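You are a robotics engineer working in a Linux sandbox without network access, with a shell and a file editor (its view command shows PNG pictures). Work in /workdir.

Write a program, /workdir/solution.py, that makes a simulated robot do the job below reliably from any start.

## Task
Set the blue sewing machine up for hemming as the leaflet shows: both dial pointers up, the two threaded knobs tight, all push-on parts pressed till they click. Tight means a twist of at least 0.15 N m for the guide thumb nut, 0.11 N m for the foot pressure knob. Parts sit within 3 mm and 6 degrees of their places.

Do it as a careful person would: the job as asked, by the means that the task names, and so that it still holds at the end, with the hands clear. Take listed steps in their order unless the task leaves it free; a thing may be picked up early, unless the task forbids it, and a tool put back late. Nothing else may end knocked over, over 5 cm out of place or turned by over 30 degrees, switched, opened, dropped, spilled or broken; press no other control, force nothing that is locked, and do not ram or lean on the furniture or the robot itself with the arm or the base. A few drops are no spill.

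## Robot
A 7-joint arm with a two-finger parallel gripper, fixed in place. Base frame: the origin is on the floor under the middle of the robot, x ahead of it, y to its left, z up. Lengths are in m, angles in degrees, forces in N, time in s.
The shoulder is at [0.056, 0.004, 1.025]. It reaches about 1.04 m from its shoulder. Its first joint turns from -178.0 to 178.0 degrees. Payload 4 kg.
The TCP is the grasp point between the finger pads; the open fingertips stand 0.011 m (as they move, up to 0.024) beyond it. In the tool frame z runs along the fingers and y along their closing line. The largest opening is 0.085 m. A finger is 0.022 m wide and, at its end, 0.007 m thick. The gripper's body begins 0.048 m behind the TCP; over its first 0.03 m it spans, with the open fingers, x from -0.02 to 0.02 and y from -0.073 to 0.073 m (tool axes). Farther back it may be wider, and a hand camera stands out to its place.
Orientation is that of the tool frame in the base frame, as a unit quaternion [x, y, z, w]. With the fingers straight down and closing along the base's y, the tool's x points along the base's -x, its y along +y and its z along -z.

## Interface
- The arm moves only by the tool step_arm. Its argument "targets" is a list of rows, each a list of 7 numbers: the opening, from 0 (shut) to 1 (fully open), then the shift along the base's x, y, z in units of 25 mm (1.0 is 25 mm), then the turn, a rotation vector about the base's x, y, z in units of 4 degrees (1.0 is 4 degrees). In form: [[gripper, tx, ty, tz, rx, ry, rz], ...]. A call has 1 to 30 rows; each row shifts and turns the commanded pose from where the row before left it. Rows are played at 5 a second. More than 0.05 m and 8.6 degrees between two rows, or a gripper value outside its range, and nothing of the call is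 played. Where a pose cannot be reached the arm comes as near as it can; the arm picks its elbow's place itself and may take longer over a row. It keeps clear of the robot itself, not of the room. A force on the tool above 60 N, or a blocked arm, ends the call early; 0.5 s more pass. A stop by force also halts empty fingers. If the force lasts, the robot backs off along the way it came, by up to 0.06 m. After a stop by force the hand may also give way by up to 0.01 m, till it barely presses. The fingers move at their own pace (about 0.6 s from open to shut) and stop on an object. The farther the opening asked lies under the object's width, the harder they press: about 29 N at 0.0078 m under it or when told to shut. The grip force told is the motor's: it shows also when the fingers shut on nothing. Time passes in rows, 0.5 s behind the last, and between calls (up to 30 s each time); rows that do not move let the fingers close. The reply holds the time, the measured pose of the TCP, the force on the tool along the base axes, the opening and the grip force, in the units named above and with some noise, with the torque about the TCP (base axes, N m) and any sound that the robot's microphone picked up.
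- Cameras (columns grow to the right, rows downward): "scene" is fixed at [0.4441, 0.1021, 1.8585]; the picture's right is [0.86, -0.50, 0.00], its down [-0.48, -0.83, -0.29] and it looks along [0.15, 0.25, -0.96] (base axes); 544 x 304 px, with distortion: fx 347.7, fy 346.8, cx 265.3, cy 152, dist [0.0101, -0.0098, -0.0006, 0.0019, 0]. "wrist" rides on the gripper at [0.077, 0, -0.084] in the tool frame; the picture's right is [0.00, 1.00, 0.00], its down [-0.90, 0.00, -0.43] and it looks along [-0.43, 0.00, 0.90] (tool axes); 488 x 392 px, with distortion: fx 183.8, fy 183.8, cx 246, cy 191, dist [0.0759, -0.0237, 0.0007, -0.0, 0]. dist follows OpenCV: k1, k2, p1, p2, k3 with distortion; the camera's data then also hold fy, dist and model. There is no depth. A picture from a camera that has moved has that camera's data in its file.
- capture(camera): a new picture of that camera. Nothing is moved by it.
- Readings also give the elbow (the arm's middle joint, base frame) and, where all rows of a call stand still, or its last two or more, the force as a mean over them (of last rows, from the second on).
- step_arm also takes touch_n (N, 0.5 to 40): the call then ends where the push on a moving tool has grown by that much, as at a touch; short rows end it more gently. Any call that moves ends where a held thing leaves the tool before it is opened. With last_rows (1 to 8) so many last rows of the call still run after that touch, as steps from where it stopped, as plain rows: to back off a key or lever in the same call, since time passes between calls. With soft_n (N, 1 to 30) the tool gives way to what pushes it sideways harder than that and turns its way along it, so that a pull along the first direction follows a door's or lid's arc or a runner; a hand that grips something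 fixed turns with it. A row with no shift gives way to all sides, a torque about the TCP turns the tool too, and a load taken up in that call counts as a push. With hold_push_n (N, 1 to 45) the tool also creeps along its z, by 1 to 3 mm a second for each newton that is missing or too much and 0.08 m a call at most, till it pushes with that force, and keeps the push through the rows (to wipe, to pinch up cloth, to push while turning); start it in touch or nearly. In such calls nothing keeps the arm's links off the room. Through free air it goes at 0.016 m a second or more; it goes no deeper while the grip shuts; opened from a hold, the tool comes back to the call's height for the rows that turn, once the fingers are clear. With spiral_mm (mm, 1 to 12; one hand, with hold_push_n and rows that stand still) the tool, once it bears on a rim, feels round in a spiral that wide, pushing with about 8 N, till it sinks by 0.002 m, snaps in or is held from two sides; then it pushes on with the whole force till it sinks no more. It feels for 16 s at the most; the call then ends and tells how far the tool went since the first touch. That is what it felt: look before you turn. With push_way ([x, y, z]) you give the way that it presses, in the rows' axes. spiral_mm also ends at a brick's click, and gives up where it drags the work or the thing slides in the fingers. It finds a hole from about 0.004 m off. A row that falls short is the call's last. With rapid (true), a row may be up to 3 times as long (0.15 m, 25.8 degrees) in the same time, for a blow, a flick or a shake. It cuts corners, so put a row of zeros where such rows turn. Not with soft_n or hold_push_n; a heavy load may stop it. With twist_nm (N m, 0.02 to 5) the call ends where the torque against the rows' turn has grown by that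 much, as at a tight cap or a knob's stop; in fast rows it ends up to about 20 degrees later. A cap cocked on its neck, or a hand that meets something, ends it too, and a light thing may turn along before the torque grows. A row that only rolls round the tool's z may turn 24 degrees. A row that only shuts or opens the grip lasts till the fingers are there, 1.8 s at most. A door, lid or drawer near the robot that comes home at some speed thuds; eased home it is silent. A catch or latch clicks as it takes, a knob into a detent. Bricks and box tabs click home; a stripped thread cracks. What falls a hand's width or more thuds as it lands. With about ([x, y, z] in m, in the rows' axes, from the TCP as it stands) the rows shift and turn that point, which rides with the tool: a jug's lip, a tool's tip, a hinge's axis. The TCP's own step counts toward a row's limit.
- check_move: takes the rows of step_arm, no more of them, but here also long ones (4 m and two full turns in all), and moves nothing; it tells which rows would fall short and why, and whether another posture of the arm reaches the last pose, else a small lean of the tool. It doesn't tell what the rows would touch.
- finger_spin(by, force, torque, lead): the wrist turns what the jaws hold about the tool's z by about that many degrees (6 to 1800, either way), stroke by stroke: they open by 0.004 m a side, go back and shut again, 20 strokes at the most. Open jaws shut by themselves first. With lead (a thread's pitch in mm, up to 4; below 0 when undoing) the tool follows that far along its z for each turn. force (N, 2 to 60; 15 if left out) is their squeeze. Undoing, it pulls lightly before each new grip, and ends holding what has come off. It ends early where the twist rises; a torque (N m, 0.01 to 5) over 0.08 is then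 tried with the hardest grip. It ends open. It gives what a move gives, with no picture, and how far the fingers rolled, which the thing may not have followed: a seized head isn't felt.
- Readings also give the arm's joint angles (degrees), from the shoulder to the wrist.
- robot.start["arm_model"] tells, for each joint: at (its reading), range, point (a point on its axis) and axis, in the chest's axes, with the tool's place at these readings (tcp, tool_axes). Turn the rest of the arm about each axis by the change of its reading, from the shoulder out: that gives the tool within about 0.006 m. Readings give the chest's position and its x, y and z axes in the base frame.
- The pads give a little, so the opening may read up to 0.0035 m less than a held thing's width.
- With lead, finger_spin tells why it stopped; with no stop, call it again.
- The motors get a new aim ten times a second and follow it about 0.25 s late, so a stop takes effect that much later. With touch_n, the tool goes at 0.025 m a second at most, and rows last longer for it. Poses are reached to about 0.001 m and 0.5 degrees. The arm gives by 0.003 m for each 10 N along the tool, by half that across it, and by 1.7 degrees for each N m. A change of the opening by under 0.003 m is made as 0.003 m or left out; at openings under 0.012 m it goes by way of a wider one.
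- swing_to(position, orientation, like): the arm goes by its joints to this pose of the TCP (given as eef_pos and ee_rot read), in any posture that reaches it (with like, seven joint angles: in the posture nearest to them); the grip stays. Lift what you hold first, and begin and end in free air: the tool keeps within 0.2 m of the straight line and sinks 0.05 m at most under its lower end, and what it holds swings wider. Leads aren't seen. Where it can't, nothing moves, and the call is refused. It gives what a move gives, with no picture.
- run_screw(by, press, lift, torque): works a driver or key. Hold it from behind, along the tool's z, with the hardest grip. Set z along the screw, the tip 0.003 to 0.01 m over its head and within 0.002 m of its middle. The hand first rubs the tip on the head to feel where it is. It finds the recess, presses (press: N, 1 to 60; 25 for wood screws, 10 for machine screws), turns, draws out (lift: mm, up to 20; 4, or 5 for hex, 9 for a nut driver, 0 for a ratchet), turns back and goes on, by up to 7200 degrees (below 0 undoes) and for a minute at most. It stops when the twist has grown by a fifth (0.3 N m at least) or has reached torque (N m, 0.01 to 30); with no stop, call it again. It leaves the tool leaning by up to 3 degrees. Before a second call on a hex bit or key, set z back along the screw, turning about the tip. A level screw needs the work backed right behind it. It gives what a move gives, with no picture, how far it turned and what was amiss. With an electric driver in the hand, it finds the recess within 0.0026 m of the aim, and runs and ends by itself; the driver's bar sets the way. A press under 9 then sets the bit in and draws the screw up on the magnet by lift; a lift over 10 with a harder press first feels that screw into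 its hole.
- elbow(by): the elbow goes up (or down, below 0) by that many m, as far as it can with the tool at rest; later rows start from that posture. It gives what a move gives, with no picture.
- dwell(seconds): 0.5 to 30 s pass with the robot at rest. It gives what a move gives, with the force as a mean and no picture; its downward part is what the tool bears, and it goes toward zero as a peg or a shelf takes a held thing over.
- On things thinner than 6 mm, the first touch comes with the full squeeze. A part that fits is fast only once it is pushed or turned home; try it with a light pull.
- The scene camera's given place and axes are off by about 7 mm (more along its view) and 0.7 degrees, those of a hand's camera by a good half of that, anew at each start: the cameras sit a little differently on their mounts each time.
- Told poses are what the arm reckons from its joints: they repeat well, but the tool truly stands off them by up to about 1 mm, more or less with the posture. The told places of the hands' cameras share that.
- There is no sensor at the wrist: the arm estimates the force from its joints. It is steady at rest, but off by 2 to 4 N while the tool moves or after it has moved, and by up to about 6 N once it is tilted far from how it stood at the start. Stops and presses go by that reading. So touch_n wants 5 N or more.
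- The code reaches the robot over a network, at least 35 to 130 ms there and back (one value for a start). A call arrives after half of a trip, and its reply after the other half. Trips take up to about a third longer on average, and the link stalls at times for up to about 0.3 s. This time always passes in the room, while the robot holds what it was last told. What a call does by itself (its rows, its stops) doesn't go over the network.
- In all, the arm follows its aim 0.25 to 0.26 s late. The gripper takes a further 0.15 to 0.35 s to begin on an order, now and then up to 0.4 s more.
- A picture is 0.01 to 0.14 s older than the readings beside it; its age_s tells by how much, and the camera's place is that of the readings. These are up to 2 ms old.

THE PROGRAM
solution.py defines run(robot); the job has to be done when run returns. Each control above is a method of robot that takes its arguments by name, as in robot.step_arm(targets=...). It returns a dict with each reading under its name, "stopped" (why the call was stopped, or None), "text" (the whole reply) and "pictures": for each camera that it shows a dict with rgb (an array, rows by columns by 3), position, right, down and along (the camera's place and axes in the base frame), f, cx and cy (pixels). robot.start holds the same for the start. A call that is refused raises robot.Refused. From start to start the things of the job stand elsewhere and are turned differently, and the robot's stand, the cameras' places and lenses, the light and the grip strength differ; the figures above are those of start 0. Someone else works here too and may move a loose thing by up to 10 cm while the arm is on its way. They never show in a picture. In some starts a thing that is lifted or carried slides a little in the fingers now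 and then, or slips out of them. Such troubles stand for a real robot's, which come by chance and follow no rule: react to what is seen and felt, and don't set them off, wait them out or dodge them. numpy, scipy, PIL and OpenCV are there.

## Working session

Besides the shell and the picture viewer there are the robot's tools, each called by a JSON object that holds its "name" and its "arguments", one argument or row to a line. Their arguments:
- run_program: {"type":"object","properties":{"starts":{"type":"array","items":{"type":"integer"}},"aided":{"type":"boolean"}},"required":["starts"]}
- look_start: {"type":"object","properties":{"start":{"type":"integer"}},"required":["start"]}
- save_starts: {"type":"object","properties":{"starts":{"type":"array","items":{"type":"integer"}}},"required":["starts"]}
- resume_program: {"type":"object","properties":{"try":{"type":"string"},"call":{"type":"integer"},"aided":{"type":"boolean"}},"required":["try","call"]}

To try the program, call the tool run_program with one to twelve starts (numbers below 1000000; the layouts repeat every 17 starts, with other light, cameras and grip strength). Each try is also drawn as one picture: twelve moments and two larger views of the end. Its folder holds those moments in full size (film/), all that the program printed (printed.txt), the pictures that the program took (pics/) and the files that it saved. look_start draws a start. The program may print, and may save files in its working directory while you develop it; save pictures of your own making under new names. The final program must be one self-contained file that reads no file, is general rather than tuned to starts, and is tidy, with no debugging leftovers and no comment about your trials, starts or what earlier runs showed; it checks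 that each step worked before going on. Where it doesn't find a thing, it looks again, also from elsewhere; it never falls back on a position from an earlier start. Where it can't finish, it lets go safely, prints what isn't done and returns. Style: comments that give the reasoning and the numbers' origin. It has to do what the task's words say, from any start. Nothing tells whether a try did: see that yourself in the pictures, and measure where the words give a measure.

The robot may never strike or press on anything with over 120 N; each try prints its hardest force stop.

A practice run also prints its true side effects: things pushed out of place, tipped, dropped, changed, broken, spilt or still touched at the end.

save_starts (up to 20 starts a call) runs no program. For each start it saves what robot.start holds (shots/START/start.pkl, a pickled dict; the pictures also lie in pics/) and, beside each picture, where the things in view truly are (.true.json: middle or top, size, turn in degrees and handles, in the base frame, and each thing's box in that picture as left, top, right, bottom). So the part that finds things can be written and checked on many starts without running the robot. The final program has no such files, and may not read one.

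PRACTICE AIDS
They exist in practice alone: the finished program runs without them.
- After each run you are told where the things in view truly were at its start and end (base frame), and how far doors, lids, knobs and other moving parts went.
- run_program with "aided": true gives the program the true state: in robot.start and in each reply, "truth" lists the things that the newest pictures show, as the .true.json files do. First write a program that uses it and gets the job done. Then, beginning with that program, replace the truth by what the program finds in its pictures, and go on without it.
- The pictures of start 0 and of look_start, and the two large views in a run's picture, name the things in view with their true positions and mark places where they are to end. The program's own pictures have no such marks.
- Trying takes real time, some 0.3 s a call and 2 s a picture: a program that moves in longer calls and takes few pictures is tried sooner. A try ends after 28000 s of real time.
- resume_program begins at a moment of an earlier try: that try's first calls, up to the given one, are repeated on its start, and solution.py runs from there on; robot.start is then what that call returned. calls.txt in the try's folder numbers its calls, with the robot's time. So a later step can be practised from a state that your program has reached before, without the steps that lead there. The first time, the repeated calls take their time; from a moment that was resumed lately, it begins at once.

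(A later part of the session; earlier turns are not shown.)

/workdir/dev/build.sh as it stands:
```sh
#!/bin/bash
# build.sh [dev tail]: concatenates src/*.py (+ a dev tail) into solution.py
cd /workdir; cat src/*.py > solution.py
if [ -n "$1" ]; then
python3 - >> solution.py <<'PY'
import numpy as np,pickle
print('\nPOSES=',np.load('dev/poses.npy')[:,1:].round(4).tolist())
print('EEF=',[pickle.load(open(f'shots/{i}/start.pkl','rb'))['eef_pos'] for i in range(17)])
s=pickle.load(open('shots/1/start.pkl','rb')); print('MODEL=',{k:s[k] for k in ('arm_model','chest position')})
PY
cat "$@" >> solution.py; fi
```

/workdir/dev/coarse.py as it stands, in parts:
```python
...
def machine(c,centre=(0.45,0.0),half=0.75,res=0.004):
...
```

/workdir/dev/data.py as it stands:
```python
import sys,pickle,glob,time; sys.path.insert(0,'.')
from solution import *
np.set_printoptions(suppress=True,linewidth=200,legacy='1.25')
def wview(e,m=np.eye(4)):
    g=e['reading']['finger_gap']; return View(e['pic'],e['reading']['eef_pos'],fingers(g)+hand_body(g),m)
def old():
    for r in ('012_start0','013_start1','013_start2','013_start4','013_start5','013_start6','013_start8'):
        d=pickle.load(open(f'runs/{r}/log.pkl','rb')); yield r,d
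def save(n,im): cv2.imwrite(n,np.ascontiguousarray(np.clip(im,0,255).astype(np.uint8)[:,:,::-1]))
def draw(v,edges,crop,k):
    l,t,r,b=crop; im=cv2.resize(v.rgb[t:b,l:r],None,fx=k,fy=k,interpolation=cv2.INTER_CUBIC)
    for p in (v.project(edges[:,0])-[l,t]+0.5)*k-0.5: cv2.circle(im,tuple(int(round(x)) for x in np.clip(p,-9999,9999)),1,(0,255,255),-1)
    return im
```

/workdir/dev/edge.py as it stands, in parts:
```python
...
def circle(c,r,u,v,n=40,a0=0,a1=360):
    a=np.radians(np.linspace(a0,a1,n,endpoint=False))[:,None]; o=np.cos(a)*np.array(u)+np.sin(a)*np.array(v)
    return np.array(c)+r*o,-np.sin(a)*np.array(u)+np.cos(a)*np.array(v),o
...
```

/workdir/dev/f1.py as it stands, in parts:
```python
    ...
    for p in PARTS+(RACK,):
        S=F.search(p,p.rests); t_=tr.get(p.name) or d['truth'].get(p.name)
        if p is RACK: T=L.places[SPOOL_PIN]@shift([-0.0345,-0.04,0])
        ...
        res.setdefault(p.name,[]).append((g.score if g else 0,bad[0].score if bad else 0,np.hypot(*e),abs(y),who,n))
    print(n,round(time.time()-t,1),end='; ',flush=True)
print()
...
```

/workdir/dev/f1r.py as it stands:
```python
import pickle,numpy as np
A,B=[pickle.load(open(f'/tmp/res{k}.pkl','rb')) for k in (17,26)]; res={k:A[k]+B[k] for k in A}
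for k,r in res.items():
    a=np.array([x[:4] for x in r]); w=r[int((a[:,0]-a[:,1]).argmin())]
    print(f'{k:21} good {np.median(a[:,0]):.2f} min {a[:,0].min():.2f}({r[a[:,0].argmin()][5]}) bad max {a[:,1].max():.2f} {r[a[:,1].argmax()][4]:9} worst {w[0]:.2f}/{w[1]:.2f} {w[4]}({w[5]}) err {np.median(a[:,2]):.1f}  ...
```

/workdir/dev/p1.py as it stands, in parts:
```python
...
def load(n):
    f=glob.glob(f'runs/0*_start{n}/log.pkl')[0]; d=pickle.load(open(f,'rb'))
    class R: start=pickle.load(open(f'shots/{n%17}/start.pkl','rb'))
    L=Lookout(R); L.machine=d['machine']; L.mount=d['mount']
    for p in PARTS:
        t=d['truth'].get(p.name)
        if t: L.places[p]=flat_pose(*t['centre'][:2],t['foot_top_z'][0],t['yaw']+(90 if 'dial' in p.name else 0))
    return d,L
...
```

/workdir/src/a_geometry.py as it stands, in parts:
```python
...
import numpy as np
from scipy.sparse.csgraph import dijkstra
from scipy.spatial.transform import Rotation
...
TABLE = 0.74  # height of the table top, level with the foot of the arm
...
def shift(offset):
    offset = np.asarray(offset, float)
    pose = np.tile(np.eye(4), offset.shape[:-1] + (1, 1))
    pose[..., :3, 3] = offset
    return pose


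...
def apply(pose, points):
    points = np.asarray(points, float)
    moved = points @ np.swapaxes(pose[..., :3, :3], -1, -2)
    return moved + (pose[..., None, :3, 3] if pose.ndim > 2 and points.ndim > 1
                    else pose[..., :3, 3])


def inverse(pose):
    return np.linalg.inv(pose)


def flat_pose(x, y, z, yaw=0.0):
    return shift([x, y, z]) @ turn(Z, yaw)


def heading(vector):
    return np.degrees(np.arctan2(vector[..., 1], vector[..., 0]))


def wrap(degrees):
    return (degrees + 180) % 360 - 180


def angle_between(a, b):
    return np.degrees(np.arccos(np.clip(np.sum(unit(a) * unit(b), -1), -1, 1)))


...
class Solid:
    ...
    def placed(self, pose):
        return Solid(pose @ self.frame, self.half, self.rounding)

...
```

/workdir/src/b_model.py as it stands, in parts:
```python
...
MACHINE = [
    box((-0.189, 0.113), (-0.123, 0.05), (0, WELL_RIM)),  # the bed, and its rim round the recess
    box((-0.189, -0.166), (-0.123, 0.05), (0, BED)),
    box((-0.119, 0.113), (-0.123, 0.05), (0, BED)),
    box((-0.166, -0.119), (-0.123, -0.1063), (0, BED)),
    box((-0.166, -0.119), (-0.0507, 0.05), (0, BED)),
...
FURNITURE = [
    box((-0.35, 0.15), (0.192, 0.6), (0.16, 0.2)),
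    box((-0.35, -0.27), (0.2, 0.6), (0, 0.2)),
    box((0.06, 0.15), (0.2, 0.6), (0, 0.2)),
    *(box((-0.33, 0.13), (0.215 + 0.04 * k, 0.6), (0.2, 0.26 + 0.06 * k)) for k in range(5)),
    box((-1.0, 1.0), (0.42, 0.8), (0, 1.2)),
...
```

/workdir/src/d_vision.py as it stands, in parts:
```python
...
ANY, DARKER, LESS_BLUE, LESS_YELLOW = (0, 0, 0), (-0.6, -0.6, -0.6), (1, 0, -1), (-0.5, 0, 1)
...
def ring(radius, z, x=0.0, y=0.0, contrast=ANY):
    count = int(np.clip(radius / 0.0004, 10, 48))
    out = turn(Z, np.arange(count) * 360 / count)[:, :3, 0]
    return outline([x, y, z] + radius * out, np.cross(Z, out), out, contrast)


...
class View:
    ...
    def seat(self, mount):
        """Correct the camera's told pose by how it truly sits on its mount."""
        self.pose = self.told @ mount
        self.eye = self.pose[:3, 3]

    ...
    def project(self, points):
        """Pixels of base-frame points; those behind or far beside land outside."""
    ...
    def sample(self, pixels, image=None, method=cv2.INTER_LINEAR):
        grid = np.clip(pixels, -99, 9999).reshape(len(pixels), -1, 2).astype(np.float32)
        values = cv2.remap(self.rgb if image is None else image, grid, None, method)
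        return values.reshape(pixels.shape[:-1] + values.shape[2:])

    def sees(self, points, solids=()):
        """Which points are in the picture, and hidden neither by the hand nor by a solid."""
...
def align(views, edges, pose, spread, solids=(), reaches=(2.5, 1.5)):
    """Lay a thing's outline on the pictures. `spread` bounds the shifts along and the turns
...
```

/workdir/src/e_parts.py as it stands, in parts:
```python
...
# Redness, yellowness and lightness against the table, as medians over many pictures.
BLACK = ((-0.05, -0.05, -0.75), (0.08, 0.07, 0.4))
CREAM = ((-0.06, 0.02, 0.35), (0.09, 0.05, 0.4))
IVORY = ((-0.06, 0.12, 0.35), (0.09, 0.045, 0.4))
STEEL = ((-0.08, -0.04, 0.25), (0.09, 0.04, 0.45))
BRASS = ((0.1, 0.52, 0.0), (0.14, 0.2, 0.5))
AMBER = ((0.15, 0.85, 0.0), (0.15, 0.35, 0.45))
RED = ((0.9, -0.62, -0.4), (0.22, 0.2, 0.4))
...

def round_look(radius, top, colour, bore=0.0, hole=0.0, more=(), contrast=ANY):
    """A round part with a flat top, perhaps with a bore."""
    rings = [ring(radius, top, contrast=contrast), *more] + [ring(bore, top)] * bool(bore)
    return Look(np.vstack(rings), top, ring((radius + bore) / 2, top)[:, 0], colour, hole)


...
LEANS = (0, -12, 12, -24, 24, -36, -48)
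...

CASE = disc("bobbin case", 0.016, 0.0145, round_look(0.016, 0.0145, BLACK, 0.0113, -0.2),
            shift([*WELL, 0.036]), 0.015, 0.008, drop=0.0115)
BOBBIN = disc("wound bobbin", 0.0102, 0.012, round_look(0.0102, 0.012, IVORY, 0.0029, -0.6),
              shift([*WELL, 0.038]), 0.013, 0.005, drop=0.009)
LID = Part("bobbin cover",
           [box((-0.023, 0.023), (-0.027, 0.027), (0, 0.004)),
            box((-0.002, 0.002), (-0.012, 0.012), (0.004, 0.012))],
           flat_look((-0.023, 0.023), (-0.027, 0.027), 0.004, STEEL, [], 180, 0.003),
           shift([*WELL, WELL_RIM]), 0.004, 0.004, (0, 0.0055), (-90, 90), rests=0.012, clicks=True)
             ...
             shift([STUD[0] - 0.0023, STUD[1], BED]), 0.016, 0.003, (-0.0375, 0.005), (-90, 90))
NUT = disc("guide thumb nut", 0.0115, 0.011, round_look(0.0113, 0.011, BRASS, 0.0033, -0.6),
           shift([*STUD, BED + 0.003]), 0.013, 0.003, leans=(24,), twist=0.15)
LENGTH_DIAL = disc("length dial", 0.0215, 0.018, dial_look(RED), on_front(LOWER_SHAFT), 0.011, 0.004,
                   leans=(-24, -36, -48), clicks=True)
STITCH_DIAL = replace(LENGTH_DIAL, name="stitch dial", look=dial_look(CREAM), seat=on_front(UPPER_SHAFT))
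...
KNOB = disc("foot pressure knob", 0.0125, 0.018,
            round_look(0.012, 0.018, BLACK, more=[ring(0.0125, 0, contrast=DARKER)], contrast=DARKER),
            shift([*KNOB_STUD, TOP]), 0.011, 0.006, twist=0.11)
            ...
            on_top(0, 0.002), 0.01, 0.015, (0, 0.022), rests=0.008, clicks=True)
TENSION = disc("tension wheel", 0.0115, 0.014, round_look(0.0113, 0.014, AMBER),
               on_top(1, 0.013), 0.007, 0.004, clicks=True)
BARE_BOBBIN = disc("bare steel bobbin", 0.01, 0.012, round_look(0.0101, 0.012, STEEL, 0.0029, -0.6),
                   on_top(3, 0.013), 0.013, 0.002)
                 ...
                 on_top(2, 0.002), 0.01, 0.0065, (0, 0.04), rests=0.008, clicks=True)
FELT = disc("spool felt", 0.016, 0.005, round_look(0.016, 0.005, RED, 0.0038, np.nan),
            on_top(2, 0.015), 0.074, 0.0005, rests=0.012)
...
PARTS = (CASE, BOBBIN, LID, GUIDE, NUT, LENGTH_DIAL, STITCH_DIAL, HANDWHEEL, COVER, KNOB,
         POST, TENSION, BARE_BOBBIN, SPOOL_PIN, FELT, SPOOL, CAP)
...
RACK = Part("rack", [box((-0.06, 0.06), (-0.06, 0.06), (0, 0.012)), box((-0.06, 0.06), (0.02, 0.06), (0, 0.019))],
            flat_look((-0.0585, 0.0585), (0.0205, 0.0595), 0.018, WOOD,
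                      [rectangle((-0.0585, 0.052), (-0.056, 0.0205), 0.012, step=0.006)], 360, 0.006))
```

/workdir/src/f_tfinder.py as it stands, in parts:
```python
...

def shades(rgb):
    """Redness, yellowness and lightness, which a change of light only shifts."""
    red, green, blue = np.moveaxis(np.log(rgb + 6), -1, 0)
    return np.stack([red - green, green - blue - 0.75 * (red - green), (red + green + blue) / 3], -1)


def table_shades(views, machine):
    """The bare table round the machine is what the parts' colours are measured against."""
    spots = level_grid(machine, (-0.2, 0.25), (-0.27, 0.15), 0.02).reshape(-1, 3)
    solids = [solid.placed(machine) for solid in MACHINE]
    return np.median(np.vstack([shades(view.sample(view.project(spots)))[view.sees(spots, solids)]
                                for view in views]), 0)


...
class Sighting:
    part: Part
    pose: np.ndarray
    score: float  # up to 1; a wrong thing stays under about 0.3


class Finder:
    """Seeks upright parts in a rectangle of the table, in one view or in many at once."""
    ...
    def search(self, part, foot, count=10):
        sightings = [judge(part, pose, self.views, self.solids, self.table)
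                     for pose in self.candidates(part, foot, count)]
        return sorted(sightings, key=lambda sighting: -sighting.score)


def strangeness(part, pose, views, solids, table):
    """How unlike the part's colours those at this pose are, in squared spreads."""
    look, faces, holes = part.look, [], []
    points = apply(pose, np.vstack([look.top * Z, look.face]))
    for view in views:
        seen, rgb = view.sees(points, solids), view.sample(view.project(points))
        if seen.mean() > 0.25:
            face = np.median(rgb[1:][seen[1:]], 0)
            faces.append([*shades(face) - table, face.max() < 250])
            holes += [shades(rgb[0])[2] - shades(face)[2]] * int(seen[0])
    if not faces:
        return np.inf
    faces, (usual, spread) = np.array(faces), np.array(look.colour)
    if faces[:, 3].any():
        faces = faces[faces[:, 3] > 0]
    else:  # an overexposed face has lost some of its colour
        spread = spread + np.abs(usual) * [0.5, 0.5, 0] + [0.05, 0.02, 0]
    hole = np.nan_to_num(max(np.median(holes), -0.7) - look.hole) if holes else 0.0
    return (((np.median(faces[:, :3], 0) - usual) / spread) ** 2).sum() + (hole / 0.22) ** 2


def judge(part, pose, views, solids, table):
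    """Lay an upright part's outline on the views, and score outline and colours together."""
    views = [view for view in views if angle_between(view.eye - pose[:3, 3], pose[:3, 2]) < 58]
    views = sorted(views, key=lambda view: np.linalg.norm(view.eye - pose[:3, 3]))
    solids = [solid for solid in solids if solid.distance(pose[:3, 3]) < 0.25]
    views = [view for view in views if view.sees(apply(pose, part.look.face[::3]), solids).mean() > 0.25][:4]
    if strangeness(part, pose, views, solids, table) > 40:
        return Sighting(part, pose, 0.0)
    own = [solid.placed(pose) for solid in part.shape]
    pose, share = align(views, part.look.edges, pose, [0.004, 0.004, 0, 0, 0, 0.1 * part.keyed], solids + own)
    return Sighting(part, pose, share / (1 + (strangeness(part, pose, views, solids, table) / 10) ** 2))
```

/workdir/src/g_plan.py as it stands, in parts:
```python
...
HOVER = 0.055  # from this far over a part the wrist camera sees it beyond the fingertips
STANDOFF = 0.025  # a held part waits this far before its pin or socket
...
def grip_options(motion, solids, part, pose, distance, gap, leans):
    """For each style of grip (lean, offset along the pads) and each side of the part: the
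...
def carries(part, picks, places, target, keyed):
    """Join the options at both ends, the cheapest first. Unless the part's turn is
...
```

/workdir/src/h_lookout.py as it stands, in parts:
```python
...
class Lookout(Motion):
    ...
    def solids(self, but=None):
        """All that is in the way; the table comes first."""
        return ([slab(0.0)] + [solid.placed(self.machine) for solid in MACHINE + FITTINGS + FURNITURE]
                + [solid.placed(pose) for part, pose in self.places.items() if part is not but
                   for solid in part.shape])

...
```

```bash
cd /workdir && python3 - <<'E'
s=open('src/f_tfinder.py').read()
a=s.index('def shades'); b=s.index('def table_shades')
s=s[:a]+'''SHADES = np.array([[1, -1, 0], [-0.75, 1.75, -1], [1 / 3, 1 / 3, 1 / 3]])


def shades(rgb):
    """Redness, yellowness and lightness, which a change of light only shifts."""
    return np.log(rgb + 6) @ SHADES.T


'''+s[b:]
a=s.index('def strangeness'); b=s.index('def judge')
s=s[:a]+'''def strangeness(part, pose, views, solids, table):
    """How unlike the part's colours those at this pose are, in squared spreads."""
    look, costs, holes = part.look, [], []
    points = apply(pose, np.vstack([look.top * Z, look.face]))
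    # The face may be in shadow or in a glare, where the picture's channels run into their limit.
    usual, spread = np.array(look.colour)
    gains = np.arange(-1.5, 2.01, 0.1)
    expected = np.exp((table + usual + gains[:, None] * Z) @ inverse(SHADES).T) - 6
    expected = shades(np.clip(expected, 0, 253))
    for view in views:
        seen, rgb = view.sees(points, solids), view.sample(view.project(points))
        if seen.mean() > 0.25:
            face = shades(np.median(rgb[1:][seen[1:]], 0))
            misses = (face - expected) / [*spread[:2], 0.1]
            costs.append(min(30, ((misses ** 2).sum(1) + (gains / spread[2]) ** 2).min()))
            holes += [shades(rgb[0])[2] - face[2]] * int(seen[0])
    hole = np.nan_to_num(max(np.median(holes), -0.7) - look.hole) if holes else 0.0
    return np.mean(costs or 30) + (hole / 0.22) ** 2


'''+s[b:]
s=s.replace('''    views = [view for view in views if view.sees(apply(pose, part.look.face[::3]), solids).mean() > 0.25][:4]
    if strangeness(part, pose, views, solids, table) > 40:''','''    views = [view for view in views if view.sees(apply(pose, part.look.face[::3]), solids).mean() > 0.25]
    if strangeness(part, pose, views, solids, table) > 25:''').replace("align(views, part","align(views[:4], part")
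open('src/f_tfinder.py','w').write(s)
s=open('src/e_parts.py').read()
s=s.replace('''def round_look(radius, top, colour, bore=0.0, hole=0.0, more=(), contrast=ANY):
    """A round part with a flat top, perhaps with a bore."""
    rings = [ring(radius, top, contrast=contrast), *more] + [ring(bore, top)] * bool(bore)''','''def round_look(radius, top, colour, bore=0.0, hole=0.0, more=(), contrast=ANY, foot=False):
    """A round part with a flat top, perhaps with a bore. Where top and side are of one
    shade, the edge of its `foot` shows better than the near edge of its top."""
    rings = ([ring(radius, z, contrast=contrast) for z in (top, 0)[:1 + foot]]
             + [ring(bore, top)] * bool(bore) + list(more))''')
s=s.replace("BLACK, 0.0113, -0.2)","BLACK, 0.0113, -0.2, foot=True)").replace("BRASS, 0.0033, -0.6)","BRASS, 0.0033, -0.6, foot=True)")
s=s.replace("more=[ring(0.0125, 0, contrast=DARKER)], contrast=DARKER)","contrast=DARKER, foot=True)").replace("0.014, AMBER)","0.014, AMBER, contrast=LESS_BLUE, foot=True)")
s=s.replace("RED, 0.0038, np.nan)","RED, 0.0038, np.nan, foot=True)")
s=s.replace("BRASS = ((0.1, 0.52, 0.0), (0.14, 0.2, 0.5))","BRASS = ((0.15, 0.58, 0.1), (0.1, 0.17, 0.6))").replace("AMBER = ((0.15, 0.85, 0.0), (0.15, 0.35, 0.45))","AMBER = ((0.2, 0.9, 0.0), (0.12, 0.35, 0.5))")
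s=s.replace("CREAM = ((-0.06, 0.02, 0.35), (0.09, 0.05, 0.4))","CREAM = ((-0.03, 0.02, 0.4), (0.08, 0.05, 0.45))").replace("IVORY = ((-0.06, 0.12, 0.35), (0.09, 0.045, 0.4))","IVORY = ((-0.03, 0.12, 0.4), (0.08, 0.04, 0.45))").replace("STEEL = ((-0.08, -0.04, 0.25), (0.09, 0.04, 0.45))","STEEL = ((-0.08, -0.04, 0.3), (0.08, 0.035, 0.55))")
open('src/e_parts.py','w').write(s)
E
dev/build.sh; export OMP_NUM_THREADS=1 OPENBLAS_NUM_THREADS=1; (python3 dev/f1.py 17 18 19 20 21 22 23 24 25 >/dev/null & python3 dev/f1.py 26 27 28 29 30 31 32 33 >/dev/null; wait); python3 dev/f1r.py
```

```text
bobbin case           good 0.67 min 0.32(29) bad max 0.40 ure knob  worst 0.32/0.34 ure knob(29) err 0.8 max 2.4 yaw 0.0(17)
wound bobbin          good 0.92 min 0.74(19) bad max 0.71 l bobbin  worst 0.75/0.71 l bobbin(20) err 0.7 max 1.8 yaw 0.0(17)
bobbin cover          good 0.76 min 0.66(25) bad max 0.48 -         worst 0.66/0.38 -(25) err 0.8 max 2.1 yaw 1.0(20)
hem guide             good 0.76 min 0.62(25) bad max 0.36 -         worst 0.73/0.36 -(33) err 0.8 max 1.9 yaw 0.6(31)
guide thumb nut       good 0.68 min 0.51(25) bad max 0.51 d bobbin  worst 0.51/0.50 d bobbin(25) err 1.0 max 1.5 yaw 0.0(17)
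length dial           good 0.68 min 0.60(29) bad max 0.53 tch dial  worst 0.68/0.53 tch dial(31) err 1.3 max 2.8 yaw 5.7(28)
stitch dial           good 0.78 min 0.58(20) bad max 0.30 in cover  worst 0.58/0.25 ide post(20) err 1.2 max 2.3 yaw 4.7(32)
small handwheel       good 0.75 min 0.54(33) bad max 0.23 in cover  worst 0.54/0.18 on wheel(33) err 1.0 max 2.4 yaw 0.0(17)
top cover             good 0.96 min 0.92(20) bad max 0.36 -         worst 0.97/0.36 -(22) err 0.9 max 1.5 yaw 0.5(18)
foot pressure knob    good 0.64 min 0.60(28) bad max 0.49 bin case  worst 0.63/0.46 andwheel(33) err 0.8 max 1.9 yaw 0.0(17)
thread guide post     good 0.78 min 0.67(21) bad max 0.41 -         worst 0.67/0.34 andwheel(21) err 0.8 max 1.7 yaw 0.0(17)
tension wheel         good 0.45 min 0.36(19) bad max 0.38 humb nut  worst 0.38/0.38 humb nut(26) err 0.8 max 2.6 yaw 0.0(17)
bare steel bobbin     good 0.83 min 0.59(28) bad max 0.86 d bobbin  worst 0.87/0.86 d bobbin(17) err 1.0 max 1.9 yaw 0.0(17)
spool pin             good 0.76 min 0.64(21) bad max 0.47 ide post  worst 0.68/0.43 ide post(26) err 0.6 max 1.9 yaw 0.0(17)
spool felt            good 0.72 min 0.61(28) bad max 0.39 -         worst 0.61/0.39 -(21) err 0.8 max 1.6 yaw 0.0(17)
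hemming thread spool  good 0.93 min 0.78(19) bad max 0.19 bin case  worst 0.87/0.19 bin case(20) err 1.0 max 1.8 yaw 0.0(17)
spool cap             good 0.72 min 0.60(21) bad max 0.31 bin case  worst 0.61/0.30 bin case(20) err 0.0 max 2.6 yaw 0.0(17)
rack                  good 0.55 min 0.44(27) bad max 0.41 -         worst 0.50/0.32 -(21) err 1.5 max 5.6 yaw 0.7(20)
```

```bash
cd /workdir && cat > dev/f2.py <<'E'
from p1 import *
rows=[]
for n,p,q in ((29,CASE,CASE),(26,TENSION,TENSION),(31,LENGTH_DIAL,STITCH_DIAL),(20,BOBBIN,BARE_BOBBIN),(20,BOBBIN,BOBBIN),(25,NUT,NUT),(25,NUT,BOBBIN),(17,BARE_BOBBIN,BOBBIN)):
    d,L=load(n); V=[wview(e,d['mount']) for e in d['log'] if e['tag']=='s']
    so=[s.placed(L.machine) for s in MACHINE]; tab=table_shades(V,L.machine); T=L.places[q]
    V=sorted([v for v in V if angle_between(v.eye-T[:3,3],Z)<58 and v.sees(apply(T,p.look.face[::3]),so).mean()>.25],key=lambda v:np.linalg.norm(v.eye-T[:3,3]))
    s=judge(p,T,V,so,tab); print(n,p.name,q.name,round(s.score,2),[round(strangeness(p,s.pose,[v],so,tab),1) for v in V],round(strangeness(p,s.pose,V,so,tab),1))
    row=[]
    for v in V[:7]:
        c=v.project(apply(T,[0,0,0.008])); row.append(cv2.resize(cv2.getRectSubPix(v.rgb,(36,36),tuple(c)),(120,120),interpolation=cv2.INTER_CUBIC))
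    rows.append(np.hstack(row+[np.zeros((120,120,3))]*(7-len(row))))
save('v/a.png',np.vstack(rows))
E
python3 dev/f2.py
```

```text
29 bobbin case bobbin case 0.33 [3.4, 2.1, 16.9, 1.4, 12.5, 7.4] 9.8
26 tension wheel tension wheel 0.35 [7.2, 4.3, 1.9, 0.3, 1.8] 3.1
31 length dial stitch dial 0.53 [6.1, 6.4, 6.0, 6.4, 7.4] 6.2
20 wound bobbin bare steel bobbin 0.71 [7.7, 6.6, 2.3, 2.4] 4.7
20 wound bobbin wound bobbin 0.75 [2.3, 3.1, 1.4, 3.1] 2.5
25 guide thumb nut guide thumb nut 0.5 [0.8, 0.4, 3.8, 12.2] 1.4
25 guide thumb nut wound bobbin 0.5 [5.2, 4.3, 4.1, 3.8, 4.5] 4.3
17 bare steel bobbin wound bobbin 0.86 [0.5, 3.0, 4.2, 9.6, 0.5, 1.5] 3.2
```

View /workdir/v/a.png

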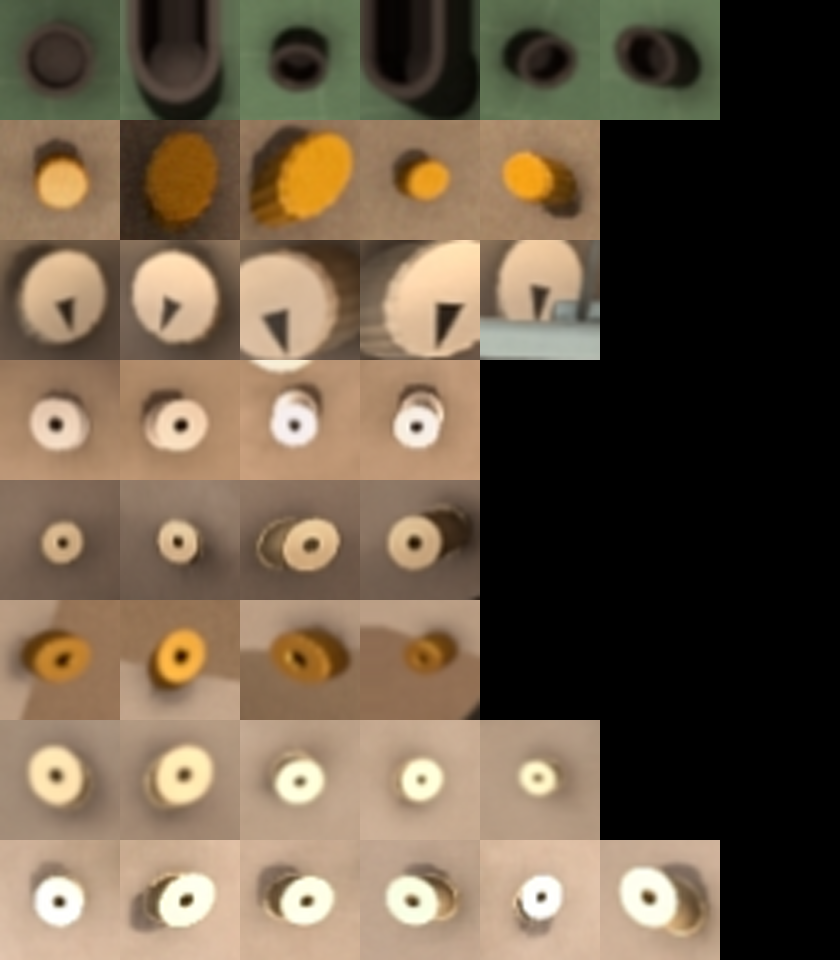

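```bash
cd /workdir && python3 - <<'E'
s=open('src/f_tfinder.py').read()
s=s.replace('''    expected = np.exp((table + usual + gains[:, None] * Z) @ inverse(SHADES).T) - 6
    expected = shades(np.clip(expected, 0, 253))
''','''    full = table + usual + gains[:, None] * Z
    expected = shades(np.clip(np.exp(full @ inverse(SHADES).T) - 6, 0, 253))
    left = np.linalg.norm(expected[:, :2], axis=1) / np.linalg.norm(full[:, :2], axis=1)
    tolerance = np.maximum(np.minimum(left, 1)[:, None] * spread * [1, 1, 0], [0.05, 0.03, 0.1])
''').replace("misses = (face - expected) / [*spread[:2], 0.1]","misses = (face - expected) / tolerance")
s=s.replace("share / (1 + (strangeness(part, pose, views, solids, table) / 10) ** 2))","share * np.exp(-strangeness(part, pose, views, solids, table) / 16))")
s=s.replace("a wrong thing stays under about 0.3","see CONVINCING")
s+='''

def assign(sightings):
    """Give each part the sighting that suits all of them best: no two parts in one place."""
    parts = list(dict.fromkeys(sighting.part for sighting in sightings))
    spots, chosen = [], {}
    for sighting in sorted(sightings, key=lambda sighting: -sighting.score):
        near = [np.linalg.norm(sighting.pose[:2, 3] - spot) < 0.012 for spot in spots] + [True]
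        if near.index(True) == len(spots):
            spots.append(sighting.pose[:2, 3])
        chosen.setdefault((parts.index(sighting.part), near.index(True)), sighting)
    worth = np.zeros((len(parts), len(spots)))
    for pair, sighting in chosen.items():
        worth[pair] = np.log(max(sighting.score / CONVINCING, 1))
    return {chosen[pair].part: chosen[pair].pose
            for pair in zip(*linear_sum_assignment(worth, maximize=True)) if worth[pair] > 0}
'''
s=s.replace("SHADES = np","CONVINCING = 0.3\nSHADES = np")
open('src/f_tfinder.py','w').write(s)
s=open('src/a_geometry.py').read().replace("from scipy.sparse","from scipy.optimize import linear_sum_assignment\nfrom scipy.sparse");open('src/a_geometry.py','w').write(s)
s=open('src/e_parts.py').read()
s=s.replace("0.0113, -0.2, foot","0.0113, np.nan, foot").replace("AMBER, contrast=LESS_BLUE, foot","AMBER, foot").replace("BLACK = ((-0.05, -0.05, -0.75), (0.08, 0.07, 0.4))","BLACK = ((-0.05, -0.05, -0.8), (0.12, 0.08, 0.55))")
open('src/e_parts.py','w').write(s)
s=open('dev/f1.py').read()
s=s.replace("        S=F.search(p,p.rests);","        S=F.search(p,p.rests); out+=S;")
s=s.replace("    print(n,round","""    A=assign(out); pickle.dump({p.name:T for p,T in A.items()},open(f'dev/found{n}.pkl','wb'))
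    sc=lambda p,q:max([s.score for s in out if s.part is p and np.linalg.norm(s.pose[:2,3]-A[q][:2,3])<0.012]+[0.01])
    print(n,len(A),[p.name for p in PARTS if p not in A or (p in L.places and np.linalg.norm(A[p][:2,3]-L.places[p][:2,3])>0.006)],[round(np.log(sc(a,a)*sc(b,b)/sc(a,b)/sc(b,a)),2) for a,b in ((BOBBIN,BARE_BOBBIN),(BOBBIN,NUT),(NUT,TENSION))],end=' ')
    print(n,round""")
open('dev/f1.py','w').write(s)
E
dev/build.sh; export OMP_NUM_THREADS=1 OPENBLAS_NUM_THREADS=1; (python3 dev/f1.py 17 18 19 20 21 22 23 24 25 >/tmp/o1 & python3 dev/f1.py 26 27 28 29 30 31 32 33 >/tmp/o2; wait); cat /tmp/o1 /tmp/o2; python3 dev/f1r.py
```

```text
17 18 [] [0.61, 4.77, 1.37] 17 23.5; 18 18 [] [1.02, 2.51, 1.83] 18 25.3; 19 18 ['length dial'] [1.58, 5.35, 1.75] 19 21.8; 20 18 [] [0.78, 1.41, 1.49] 20 24.8; 21 18 ['length dial'] [1.12, 5.19, 1.03] 21 22.3; 22 18 [] [1.25, 5.4, 4.92] 22 23.7; 23 18 [] [1.37, 5.08, 1.47] 23 21.7; 24 18 [] [1.39, 5.35, 2.09] 24 21.5; 25 18 [] [1.59, 4.55, 0.95] 25 21.3; 
26 18 [] [1.43, 5.42, 2.12] 26 22.5; 27 18 [] [1.36, 5.24, 1.42] 27 22.7; 28 18 [] [1.37, 5.44, 1.66] 28 23.2; 29 18 [] [1.2, 5.63, 1.87] 29 23.7; 30 18 ['hemming thread spool'] [0.82, 2.2, 1.82] 30 22.6; 31 18 [] [4.95, 4.93, 1.97] 31 23.6; 32 18 [] [1.18, 5.17, 2.02] 32 22.1; 33 18 [] [1.48, 5.32, 2.2] 33 21.6; 
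bobbin case           good 0.70 min 0.53(29) bad max 0.39 ure knob  worst 0.53/0.33 ure knob(29) err 0.8 max 2.4 yaw 0.0(17)
wound bobbin          good 0.86 min 0.68(20) bad max 0.58 l bobbin  worst 0.68/0.56 l bobbin(20) err 0.7 max 1.8 yaw 0.0(17)
bobbin cover          good 0.73 min 0.63(25) bad max 0.44 -         worst 0.63/0.34 -(25) err 0.8 max 2.1 yaw 1.0(20)
hem guide             good 0.73 min 0.59(25) bad max 0.34 -         worst 0.70/0.34 -(31) err 0.8 max 1.9 yaw 0.6(31)
guide thumb nut       good 0.63 min 0.48(25) bad max 0.44 d bobbin  worst 0.48/0.41 d bobbin(25) err 1.0 max 1.5 yaw 0.0(17)
length dial           good 0.63 min 0.55(29) bad max 0.39 tch dial  worst 0.57/0.39 tch dial(31) err 1.3 max 2.8 yaw 5.7(28)
stitch dial           good 0.74 min 0.57(20) bad max 0.28 andwheel  worst 0.57/0.22 ide post(20) err 1.2 max 2.3 yaw 4.7(32)
small handwheel       good 0.70 min 0.51(33) bad max 0.21 tch dial  worst 0.51/0.17 tch dial(33) err 1.0 max 2.4 yaw 0.0(17)
top cover             good 0.91 min 0.83(20) bad max 0.34 -         worst 0.89/0.30 -(28) err 0.9 max 1.5 yaw 0.5(18)
foot pressure knob    good 0.63 min 0.59(18) bad max 0.48 bin case  worst 0.62/0.47 andwheel(33) err 0.8 max 1.9 yaw 0.0(17)
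thread guide post     good 0.74 min 0.64(21) bad max 0.38 -         worst 0.64/0.31 andwheel(21) err 0.8 max 1.7 yaw 0.0(17)
tension wheel         good 0.54 min 0.41(33) bad max 0.45 humb nut  worst 0.46/0.45 humb nut(21) err 0.8 max 2.5 yaw 0.0(17)
bare steel bobbin     good 0.77 min 0.53(28) bad max 0.73 d bobbin  worst 0.83/0.73 d bobbin(17) err 1.0 max 1.9 yaw 0.0(17)
spool pin             good 0.75 min 0.59(21) bad max 0.44 ide post  worst 0.66/0.40 ide post(26) err 0.6 max 1.9 yaw 0.0(17)
spool felt            good 0.70 min 0.60(28) bad max 0.36 -         worst 0.60/0.36 -(21) err 0.8 max 1.6 yaw 0.0(17)
hemming thread spool  good 0.87 min 0.71(19) bad max 0.21 bin case  worst 0.71/0.14 bin case(19) err 1.0 max 1.8 yaw 0.0(17)
spool cap             good 0.67 min 0.56(20) bad max 0.31 bin case  worst 0.56/0.30 bin case(20) err 0.0 max 2.6 yaw 0.0(17)
rack                  good 0.51 min 0.41(27) bad max 0.37 -         worst 0.41/0.26 -(27) err 1.5 max 5.6 yaw 0.7(20)
```

```bash
cd /workdir; cat > dev/f3.py <<'E'
from p1 import *
res={}; byname={p.name:p for p in PARTS+(RACK,)}
for n in map(int,sys.argv[1:]):
    d,L=load(n); V=[wview(e,d['mount']) for e in d['log'] if e['tag']=='s']
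    so=[s.placed(L.machine) for s in MACHINE]; tab=table_shades(V,L.machine); A={byname[k]:v for k,v in pickle.load(open(f'dev/found{n}.pkl','rb')).items()}
    for e in d['log']:
        p=byname.get(e['tag'])
        if not p or np.linalg.norm(A[p][:2,3]-L.places[p][:2,3])>0.006: continue
        v=wview(e,d['mount']); T=A[p]; r=0.11+p.radius
        F=Finder([v],flat_pose(*T[:2,3],TABLE),(-r,r),(-r,r),so,tab); S=F.search(p,p.rests,8)
        good=[s for s in S if np.linalg.norm(s.pose[:2,3]-T[:2,3])<0.006]
        bad=[s for s in S if all(np.linalg.norm(s.pose[:2,3]-B[:2,3])>(max(0.015,1.2*p.radius) if q is p else 0.012) for q,B in A.items())]
        g=good[0] if good else None; j=judge(p,T,[v],so,tab)
        if g and j.score>g.score: g=j
        if not g: g=j
        err=(inverse(v.tool)[:3,:3]@(g.pose[:3,3]-T[:3,3]))*1e3; y=wrap(heading(g.pose[:3,0])-heading(L.places[p][:3,0])) if p.keyed else 0
        if p is LID: y=wrap(2*y)/2
        res.setdefault(p.name,[]).append((g.score,bad[0].score if bad else 0,*err[:2],y,good[0].score if good else 0,j.score,n))
pickle.dump(res,open(f'/tmp/res{sys.argv[1]}.pkl','wb'))
E
cat > dev/f3r.py <<'E'
import pickle,numpy as np
A,B=[pickle.load(open(f'/tmp/res{k}.pkl','rb')) for k in (17,26)]
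for k in A:
    a=np.array(A[k]+B.get(k,[])); print(f'{k:21} n{len(a):2} good {np.median(a[:,0]):.2f} min {a[:,0].min():.2f}({a[a[:,0].argmin(),-1]:.0f}) dense {a[:,5].min():.2f} prior {a[:,6].min():.2f} bad {a[:,1].max():.2f}({a[a[:,1].argmax(),-1]:.0f}) dx {a[:,2].mean():4.1f}+-{a[:,2].std():.1f} dy {a[:,3].mean():4.1f}+-{a[:,3].std():.1f} yaw {a[:,4].mean():.1f}+-{a[:,4].std():.1f} max {abs(a[:,4]).max():.1f}')
E
export OMP_NUM_THREADS=1 OPENBLAS_NUM_THREADS=1; (python3 dev/f3.py 17 18 19 20 21 22 23 24 25 & python3 dev/f3.py 26 27 28 29 30 31 32 33; wait); python3 dev/f3r.py
```

```text
bobbin case           n14 good 0.74 min 0.58(28) dense 0.00 prior 0.58 bad 0.28(24) dx -0.2+-0.4 dy -0.0+-0.4 yaw 0.0+-0.0 max 0.0
wound bobbin          n15 good 0.93 min 0.86(32) dense 0.86 prior 0.85 bad 0.40(33) dx -0.0+-0.4 dy -0.1+-0.3 yaw 0.0+-0.0 max 0.0
bobbin cover          n17 good 0.72 min 0.61(25) dense 0.61 prior 0.60 bad 0.48(17) dx -0.4+-0.4 dy  0.1+-0.5 yaw 0.1+-0.7 max 1.9
hem guide             n16 good 0.77 min 0.66(25) dense 0.59 prior 0.66 bad 0.40(17) dx -0.2+-0.4 dy -0.0+-0.5 yaw -0.1+-0.4 max 0.7
guide thumb nut       n16 good 0.62 min 0.24(17) dense 0.24 prior 0.22 bad 0.25(24) dx -0.0+-0.5 dy  0.0+-0.4 yaw 0.0+-0.0 max 0.0
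stitch dial           n13 good 0.79 min 0.66(27) dense 0.66 prior 0.66 bad 0.31(17) dx  0.2+-0.5 dy -0.1+-0.4 yaw 0.8+-1.4 max 2.8
small handwheel       n15 good 0.73 min 0.61(32) dense 0.61 prior 0.61 bad 0.20(24) dx -0.1+-0.4 dy  0.2+-0.3 yaw 0.0+-0.0 max 0.0
top cover             n14 good 0.94 min 0.81(20) dense 0.81 prior 0.81 bad 0.00(17) dx -0.3+-0.3 dy  0.0+-0.3 yaw -0.2+-0.3 max 0.5
foot pressure knob    n16 good 0.64 min 0.52(27) dense 0.00 prior 0.52 bad 0.34(31) dx  0.2+-0.3 dy  0.0+-0.2 yaw 0.0+-0.0 max 0.0
thread guide post     n15 good 0.80 min 0.58(21) dense 0.55 prior 0.58 bad 0.35(31) dx  0.0+-0.5 dy -0.4+-0.4 yaw 0.0+-0.0 max 0.0
tension wheel         n13 good 0.53 min 0.36(23) dense 0.36 prior 0.36 bad 0.23(32) dx  0.5+-0.8 dy  0.0+-0.5 yaw 0.0+-0.0 max 0.0
bare steel bobbin     n17 good 0.87 min 0.62(18) dense 0.62 prior 0.62 bad 0.30(23) dx  0.0+-0.5 dy  0.0+-0.3 yaw 0.0+-0.0 max 0.0
spool pin             n15 good 0.84 min 0.74(20) dense 0.74 prior 0.74 bad 0.50(26) dx -0.0+-0.3 dy -0.2+-0.2 yaw 0.0+-0.0 max 0.0
spool felt            n16 good 0.70 min 0.58(30) dense 0.58 prior 0.57 bad 0.10(27) dx  0.3+-0.7 dy -0.3+-0.3 yaw 0.0+-0.0 max 0.0
hemming thread spool  n11 good 0.91 min 0.68(21) dense 0.68 prior 0.68 bad 0.47(32) dx -0.2+-0.5 dy -0.0+-0.3 yaw 0.0+-0.0 max 0.0
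length dial           n13 good 0.68 min 0.56(26) dense 0.56 prior 0.56 bad 0.30(22) dx  0.1+-0.5 dy  0.0+-1.0 yaw 0.2+-1.6 max 2.6
spool cap             n 5 good 0.68 min 0.58(25) dense 0.58 prior 0.57 bad 0.22(23) dx  0.7+-0.8 dy -0.6+-0.5 yaw 0.0+-0.0 max 0.0
```

```bash
cd /workdir && cat > dev/p3.py <<'E'
from p1 import *
byname={p.name:p for p in PARTS+(RACK,)}
def world(n):
    d,L=load(n); L.places={byname[k]:v for k,v in pickle.load(open(f'dev/found{n}.pkl','rb')).items()}; return d,L
if __name__=='__main__':
  for n in map(int,sys.argv[1:]):
    d,L=world(n); out=[]
    for p in PARTS:
        so=L.solids(p); seat=L.machine@p.seat
        picks=grip_options(L,so,p,L.places[p],HOVER,p.width+0.01,p.leans)
        places=grip_options(L,so,p,seat@shift(p.drop*Z),p.entry+STANDOFF-p.drop,p.width+0.005,p.leans)
        c=carries(p,picks,places,seat,p.keyed); mn=lambda o:min(v[1].min() for v in o.values())
        if not c or c[0].cost>6:
            a=grip_options(L,so,p,L.places[p],HOVER,p.width+0.01,LEANS)
            out.append(f"{p.name.split()[-1] if 'bobbin' not in p.name and 'dial' not in p.name else p.name}: {c[0].cost if c else np.inf:.1f} pick {mn(picks):.1f} any {mn(a):.1f} place {mn(places):.1f}"+(f" at {(apply(inverse(L.machine),L.places[p][:3,3])[:2]*1e3).round()}" if mn(a)>5 else ''))
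        L.places[p]=seat
    print(n,' | '.join(out),flush=True)
E
export OMP_NUM_THREADS=1 OPENBLAS_NUM_THREADS=1; time (python3 dev/p3.py 17 18 19 20 21 22 23 24 25 >/tmp/o1 & python3 dev/p3.py 26 27 28 29 30 31 32 33 >/tmp/o2; wait); cat /tmp/o1 /tmp/o2
```

```text
17 nut: inf pick inf any 3.0 place 1.6 | handwheel: inf pick 1.3 any 0.2 place 0.7
18 handwheel: inf pick 1.7 any 1.7 place 1.3 | spool: inf pick inf any inf place 0.0 at [159.  42.]
19 cap: inf pick inf any inf place 0.8 at [-131.   82.]
20 length dial: inf pick 0.2 any 0.0 place 0.7
21 bobbin cover: inf pick 0.8 any 0.8 place 1.0 | handwheel: inf pick inf any inf place 1.3 at [143. 119.]
22 bobbin cover: inf pick 0.8 any 0.8 place 1.0 | nut: inf pick inf any inf place 1.6 at [-157.   58.]
23 bobbin cover: inf pick 0.8 any 0.8 place 1.0
24 cover: inf pick inf any inf place 1.1 at [  15. -168.]
25 guide: inf pick 0.0 any 0.0 place 1.1 | stitch dial: inf pick 0.8 any 0.8 place 0.9
26 bobbin case: inf pick inf any inf place 1.7 at [ 25. 156.] | bobbin cover: inf pick 0.8 any 0.8 place 1.0 | cover: inf pick inf any inf place 1.1 at [ -50. -159.]
27 guide: inf pick inf any inf place 1.1 at [-425. -118.] | spool: inf pick inf any inf place 0.0 at [-12. 102.]
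28 spool: inf pick inf any inf place 0.0 at [-28. 153.]
29 bobbin cover: inf pick 0.8 any 0.8 place 1.0 | length dial: inf pick 0.2 any 0.0 place inf | cap: inf pick inf any inf place 0.8 at [121. 186.]
30 handwheel: inf pick inf any 1.2 place 0.8
31 bobbin cover: inf pick 0.8 any 0.8 place 1.4 | nut: inf pick inf any 1.2 place 1.6 | stitch dial: inf pick inf any inf place 0.7 at [-13. 157.]
32 length dial: inf pick 0.2 any 0.0 place 2.0 | stitch dial: inf pick inf any inf place 1.0 at [120. 194.]
33 length dial: inf pick 1.8 any 0.3 place 0.9 | stitch dial: inf pick 2.7 any 2.7 place 0.7 | cover: inf pick inf any inf place 1.1 at [ -94. -178.]
real	4m10.542s
user	7m48.005s
sys	0m0.453s
```

```bash
cd /workdir && cat > dev/m4.py <<'E'
from p1 import *
def wire(v,solids,im,col):
    for s in solids:
        c=apply(s.frame,np.array([[i,j,k] for i in(-1,1) for j in(-1,1) for k in(-1,1)])*s.half)
        for a in range(8):
            for b in (1,2,4):
                if not a&b:
                    P=np.linspace(c[a],c[a|b],60); P=P[(P-v.eye)@v.pose[:3,2]>0.03]
                    for p in v.project(P)*1.5: cv2.circle(im,tuple(np.clip(p,-999,9999).astype(int).tolist()),0,col,-1)
    return im
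if __name__=='__main__':
  ims=[]
  for n,k in ((32,5),(32,6),(26,5),(26,7)):
    d,L=load(n); v=wview(d['log'][k],d['mount']); print((apply(inverse(L.machine),v.eye)).round(2))
    im=cv2.resize(v.rgb,None,fx=1.5,fy=1.5,interpolation=cv2.INTER_CUBIC)
    ims.append(wire(v,[s.placed(L.machine) for s in FURNITURE[:4]],im,(0,255,255))[:450])
  save('v/a.png',np.vstack([np.hstack(ims[:2]),np.hstack(ims[2:])]))
E
python3 dev/m4.py
```

```text
[-0.1   0.12  0.35]
[0.09 0.12 0.35]
[-0.1   0.12  0.35]
[0.27 0.12 0.27]
```

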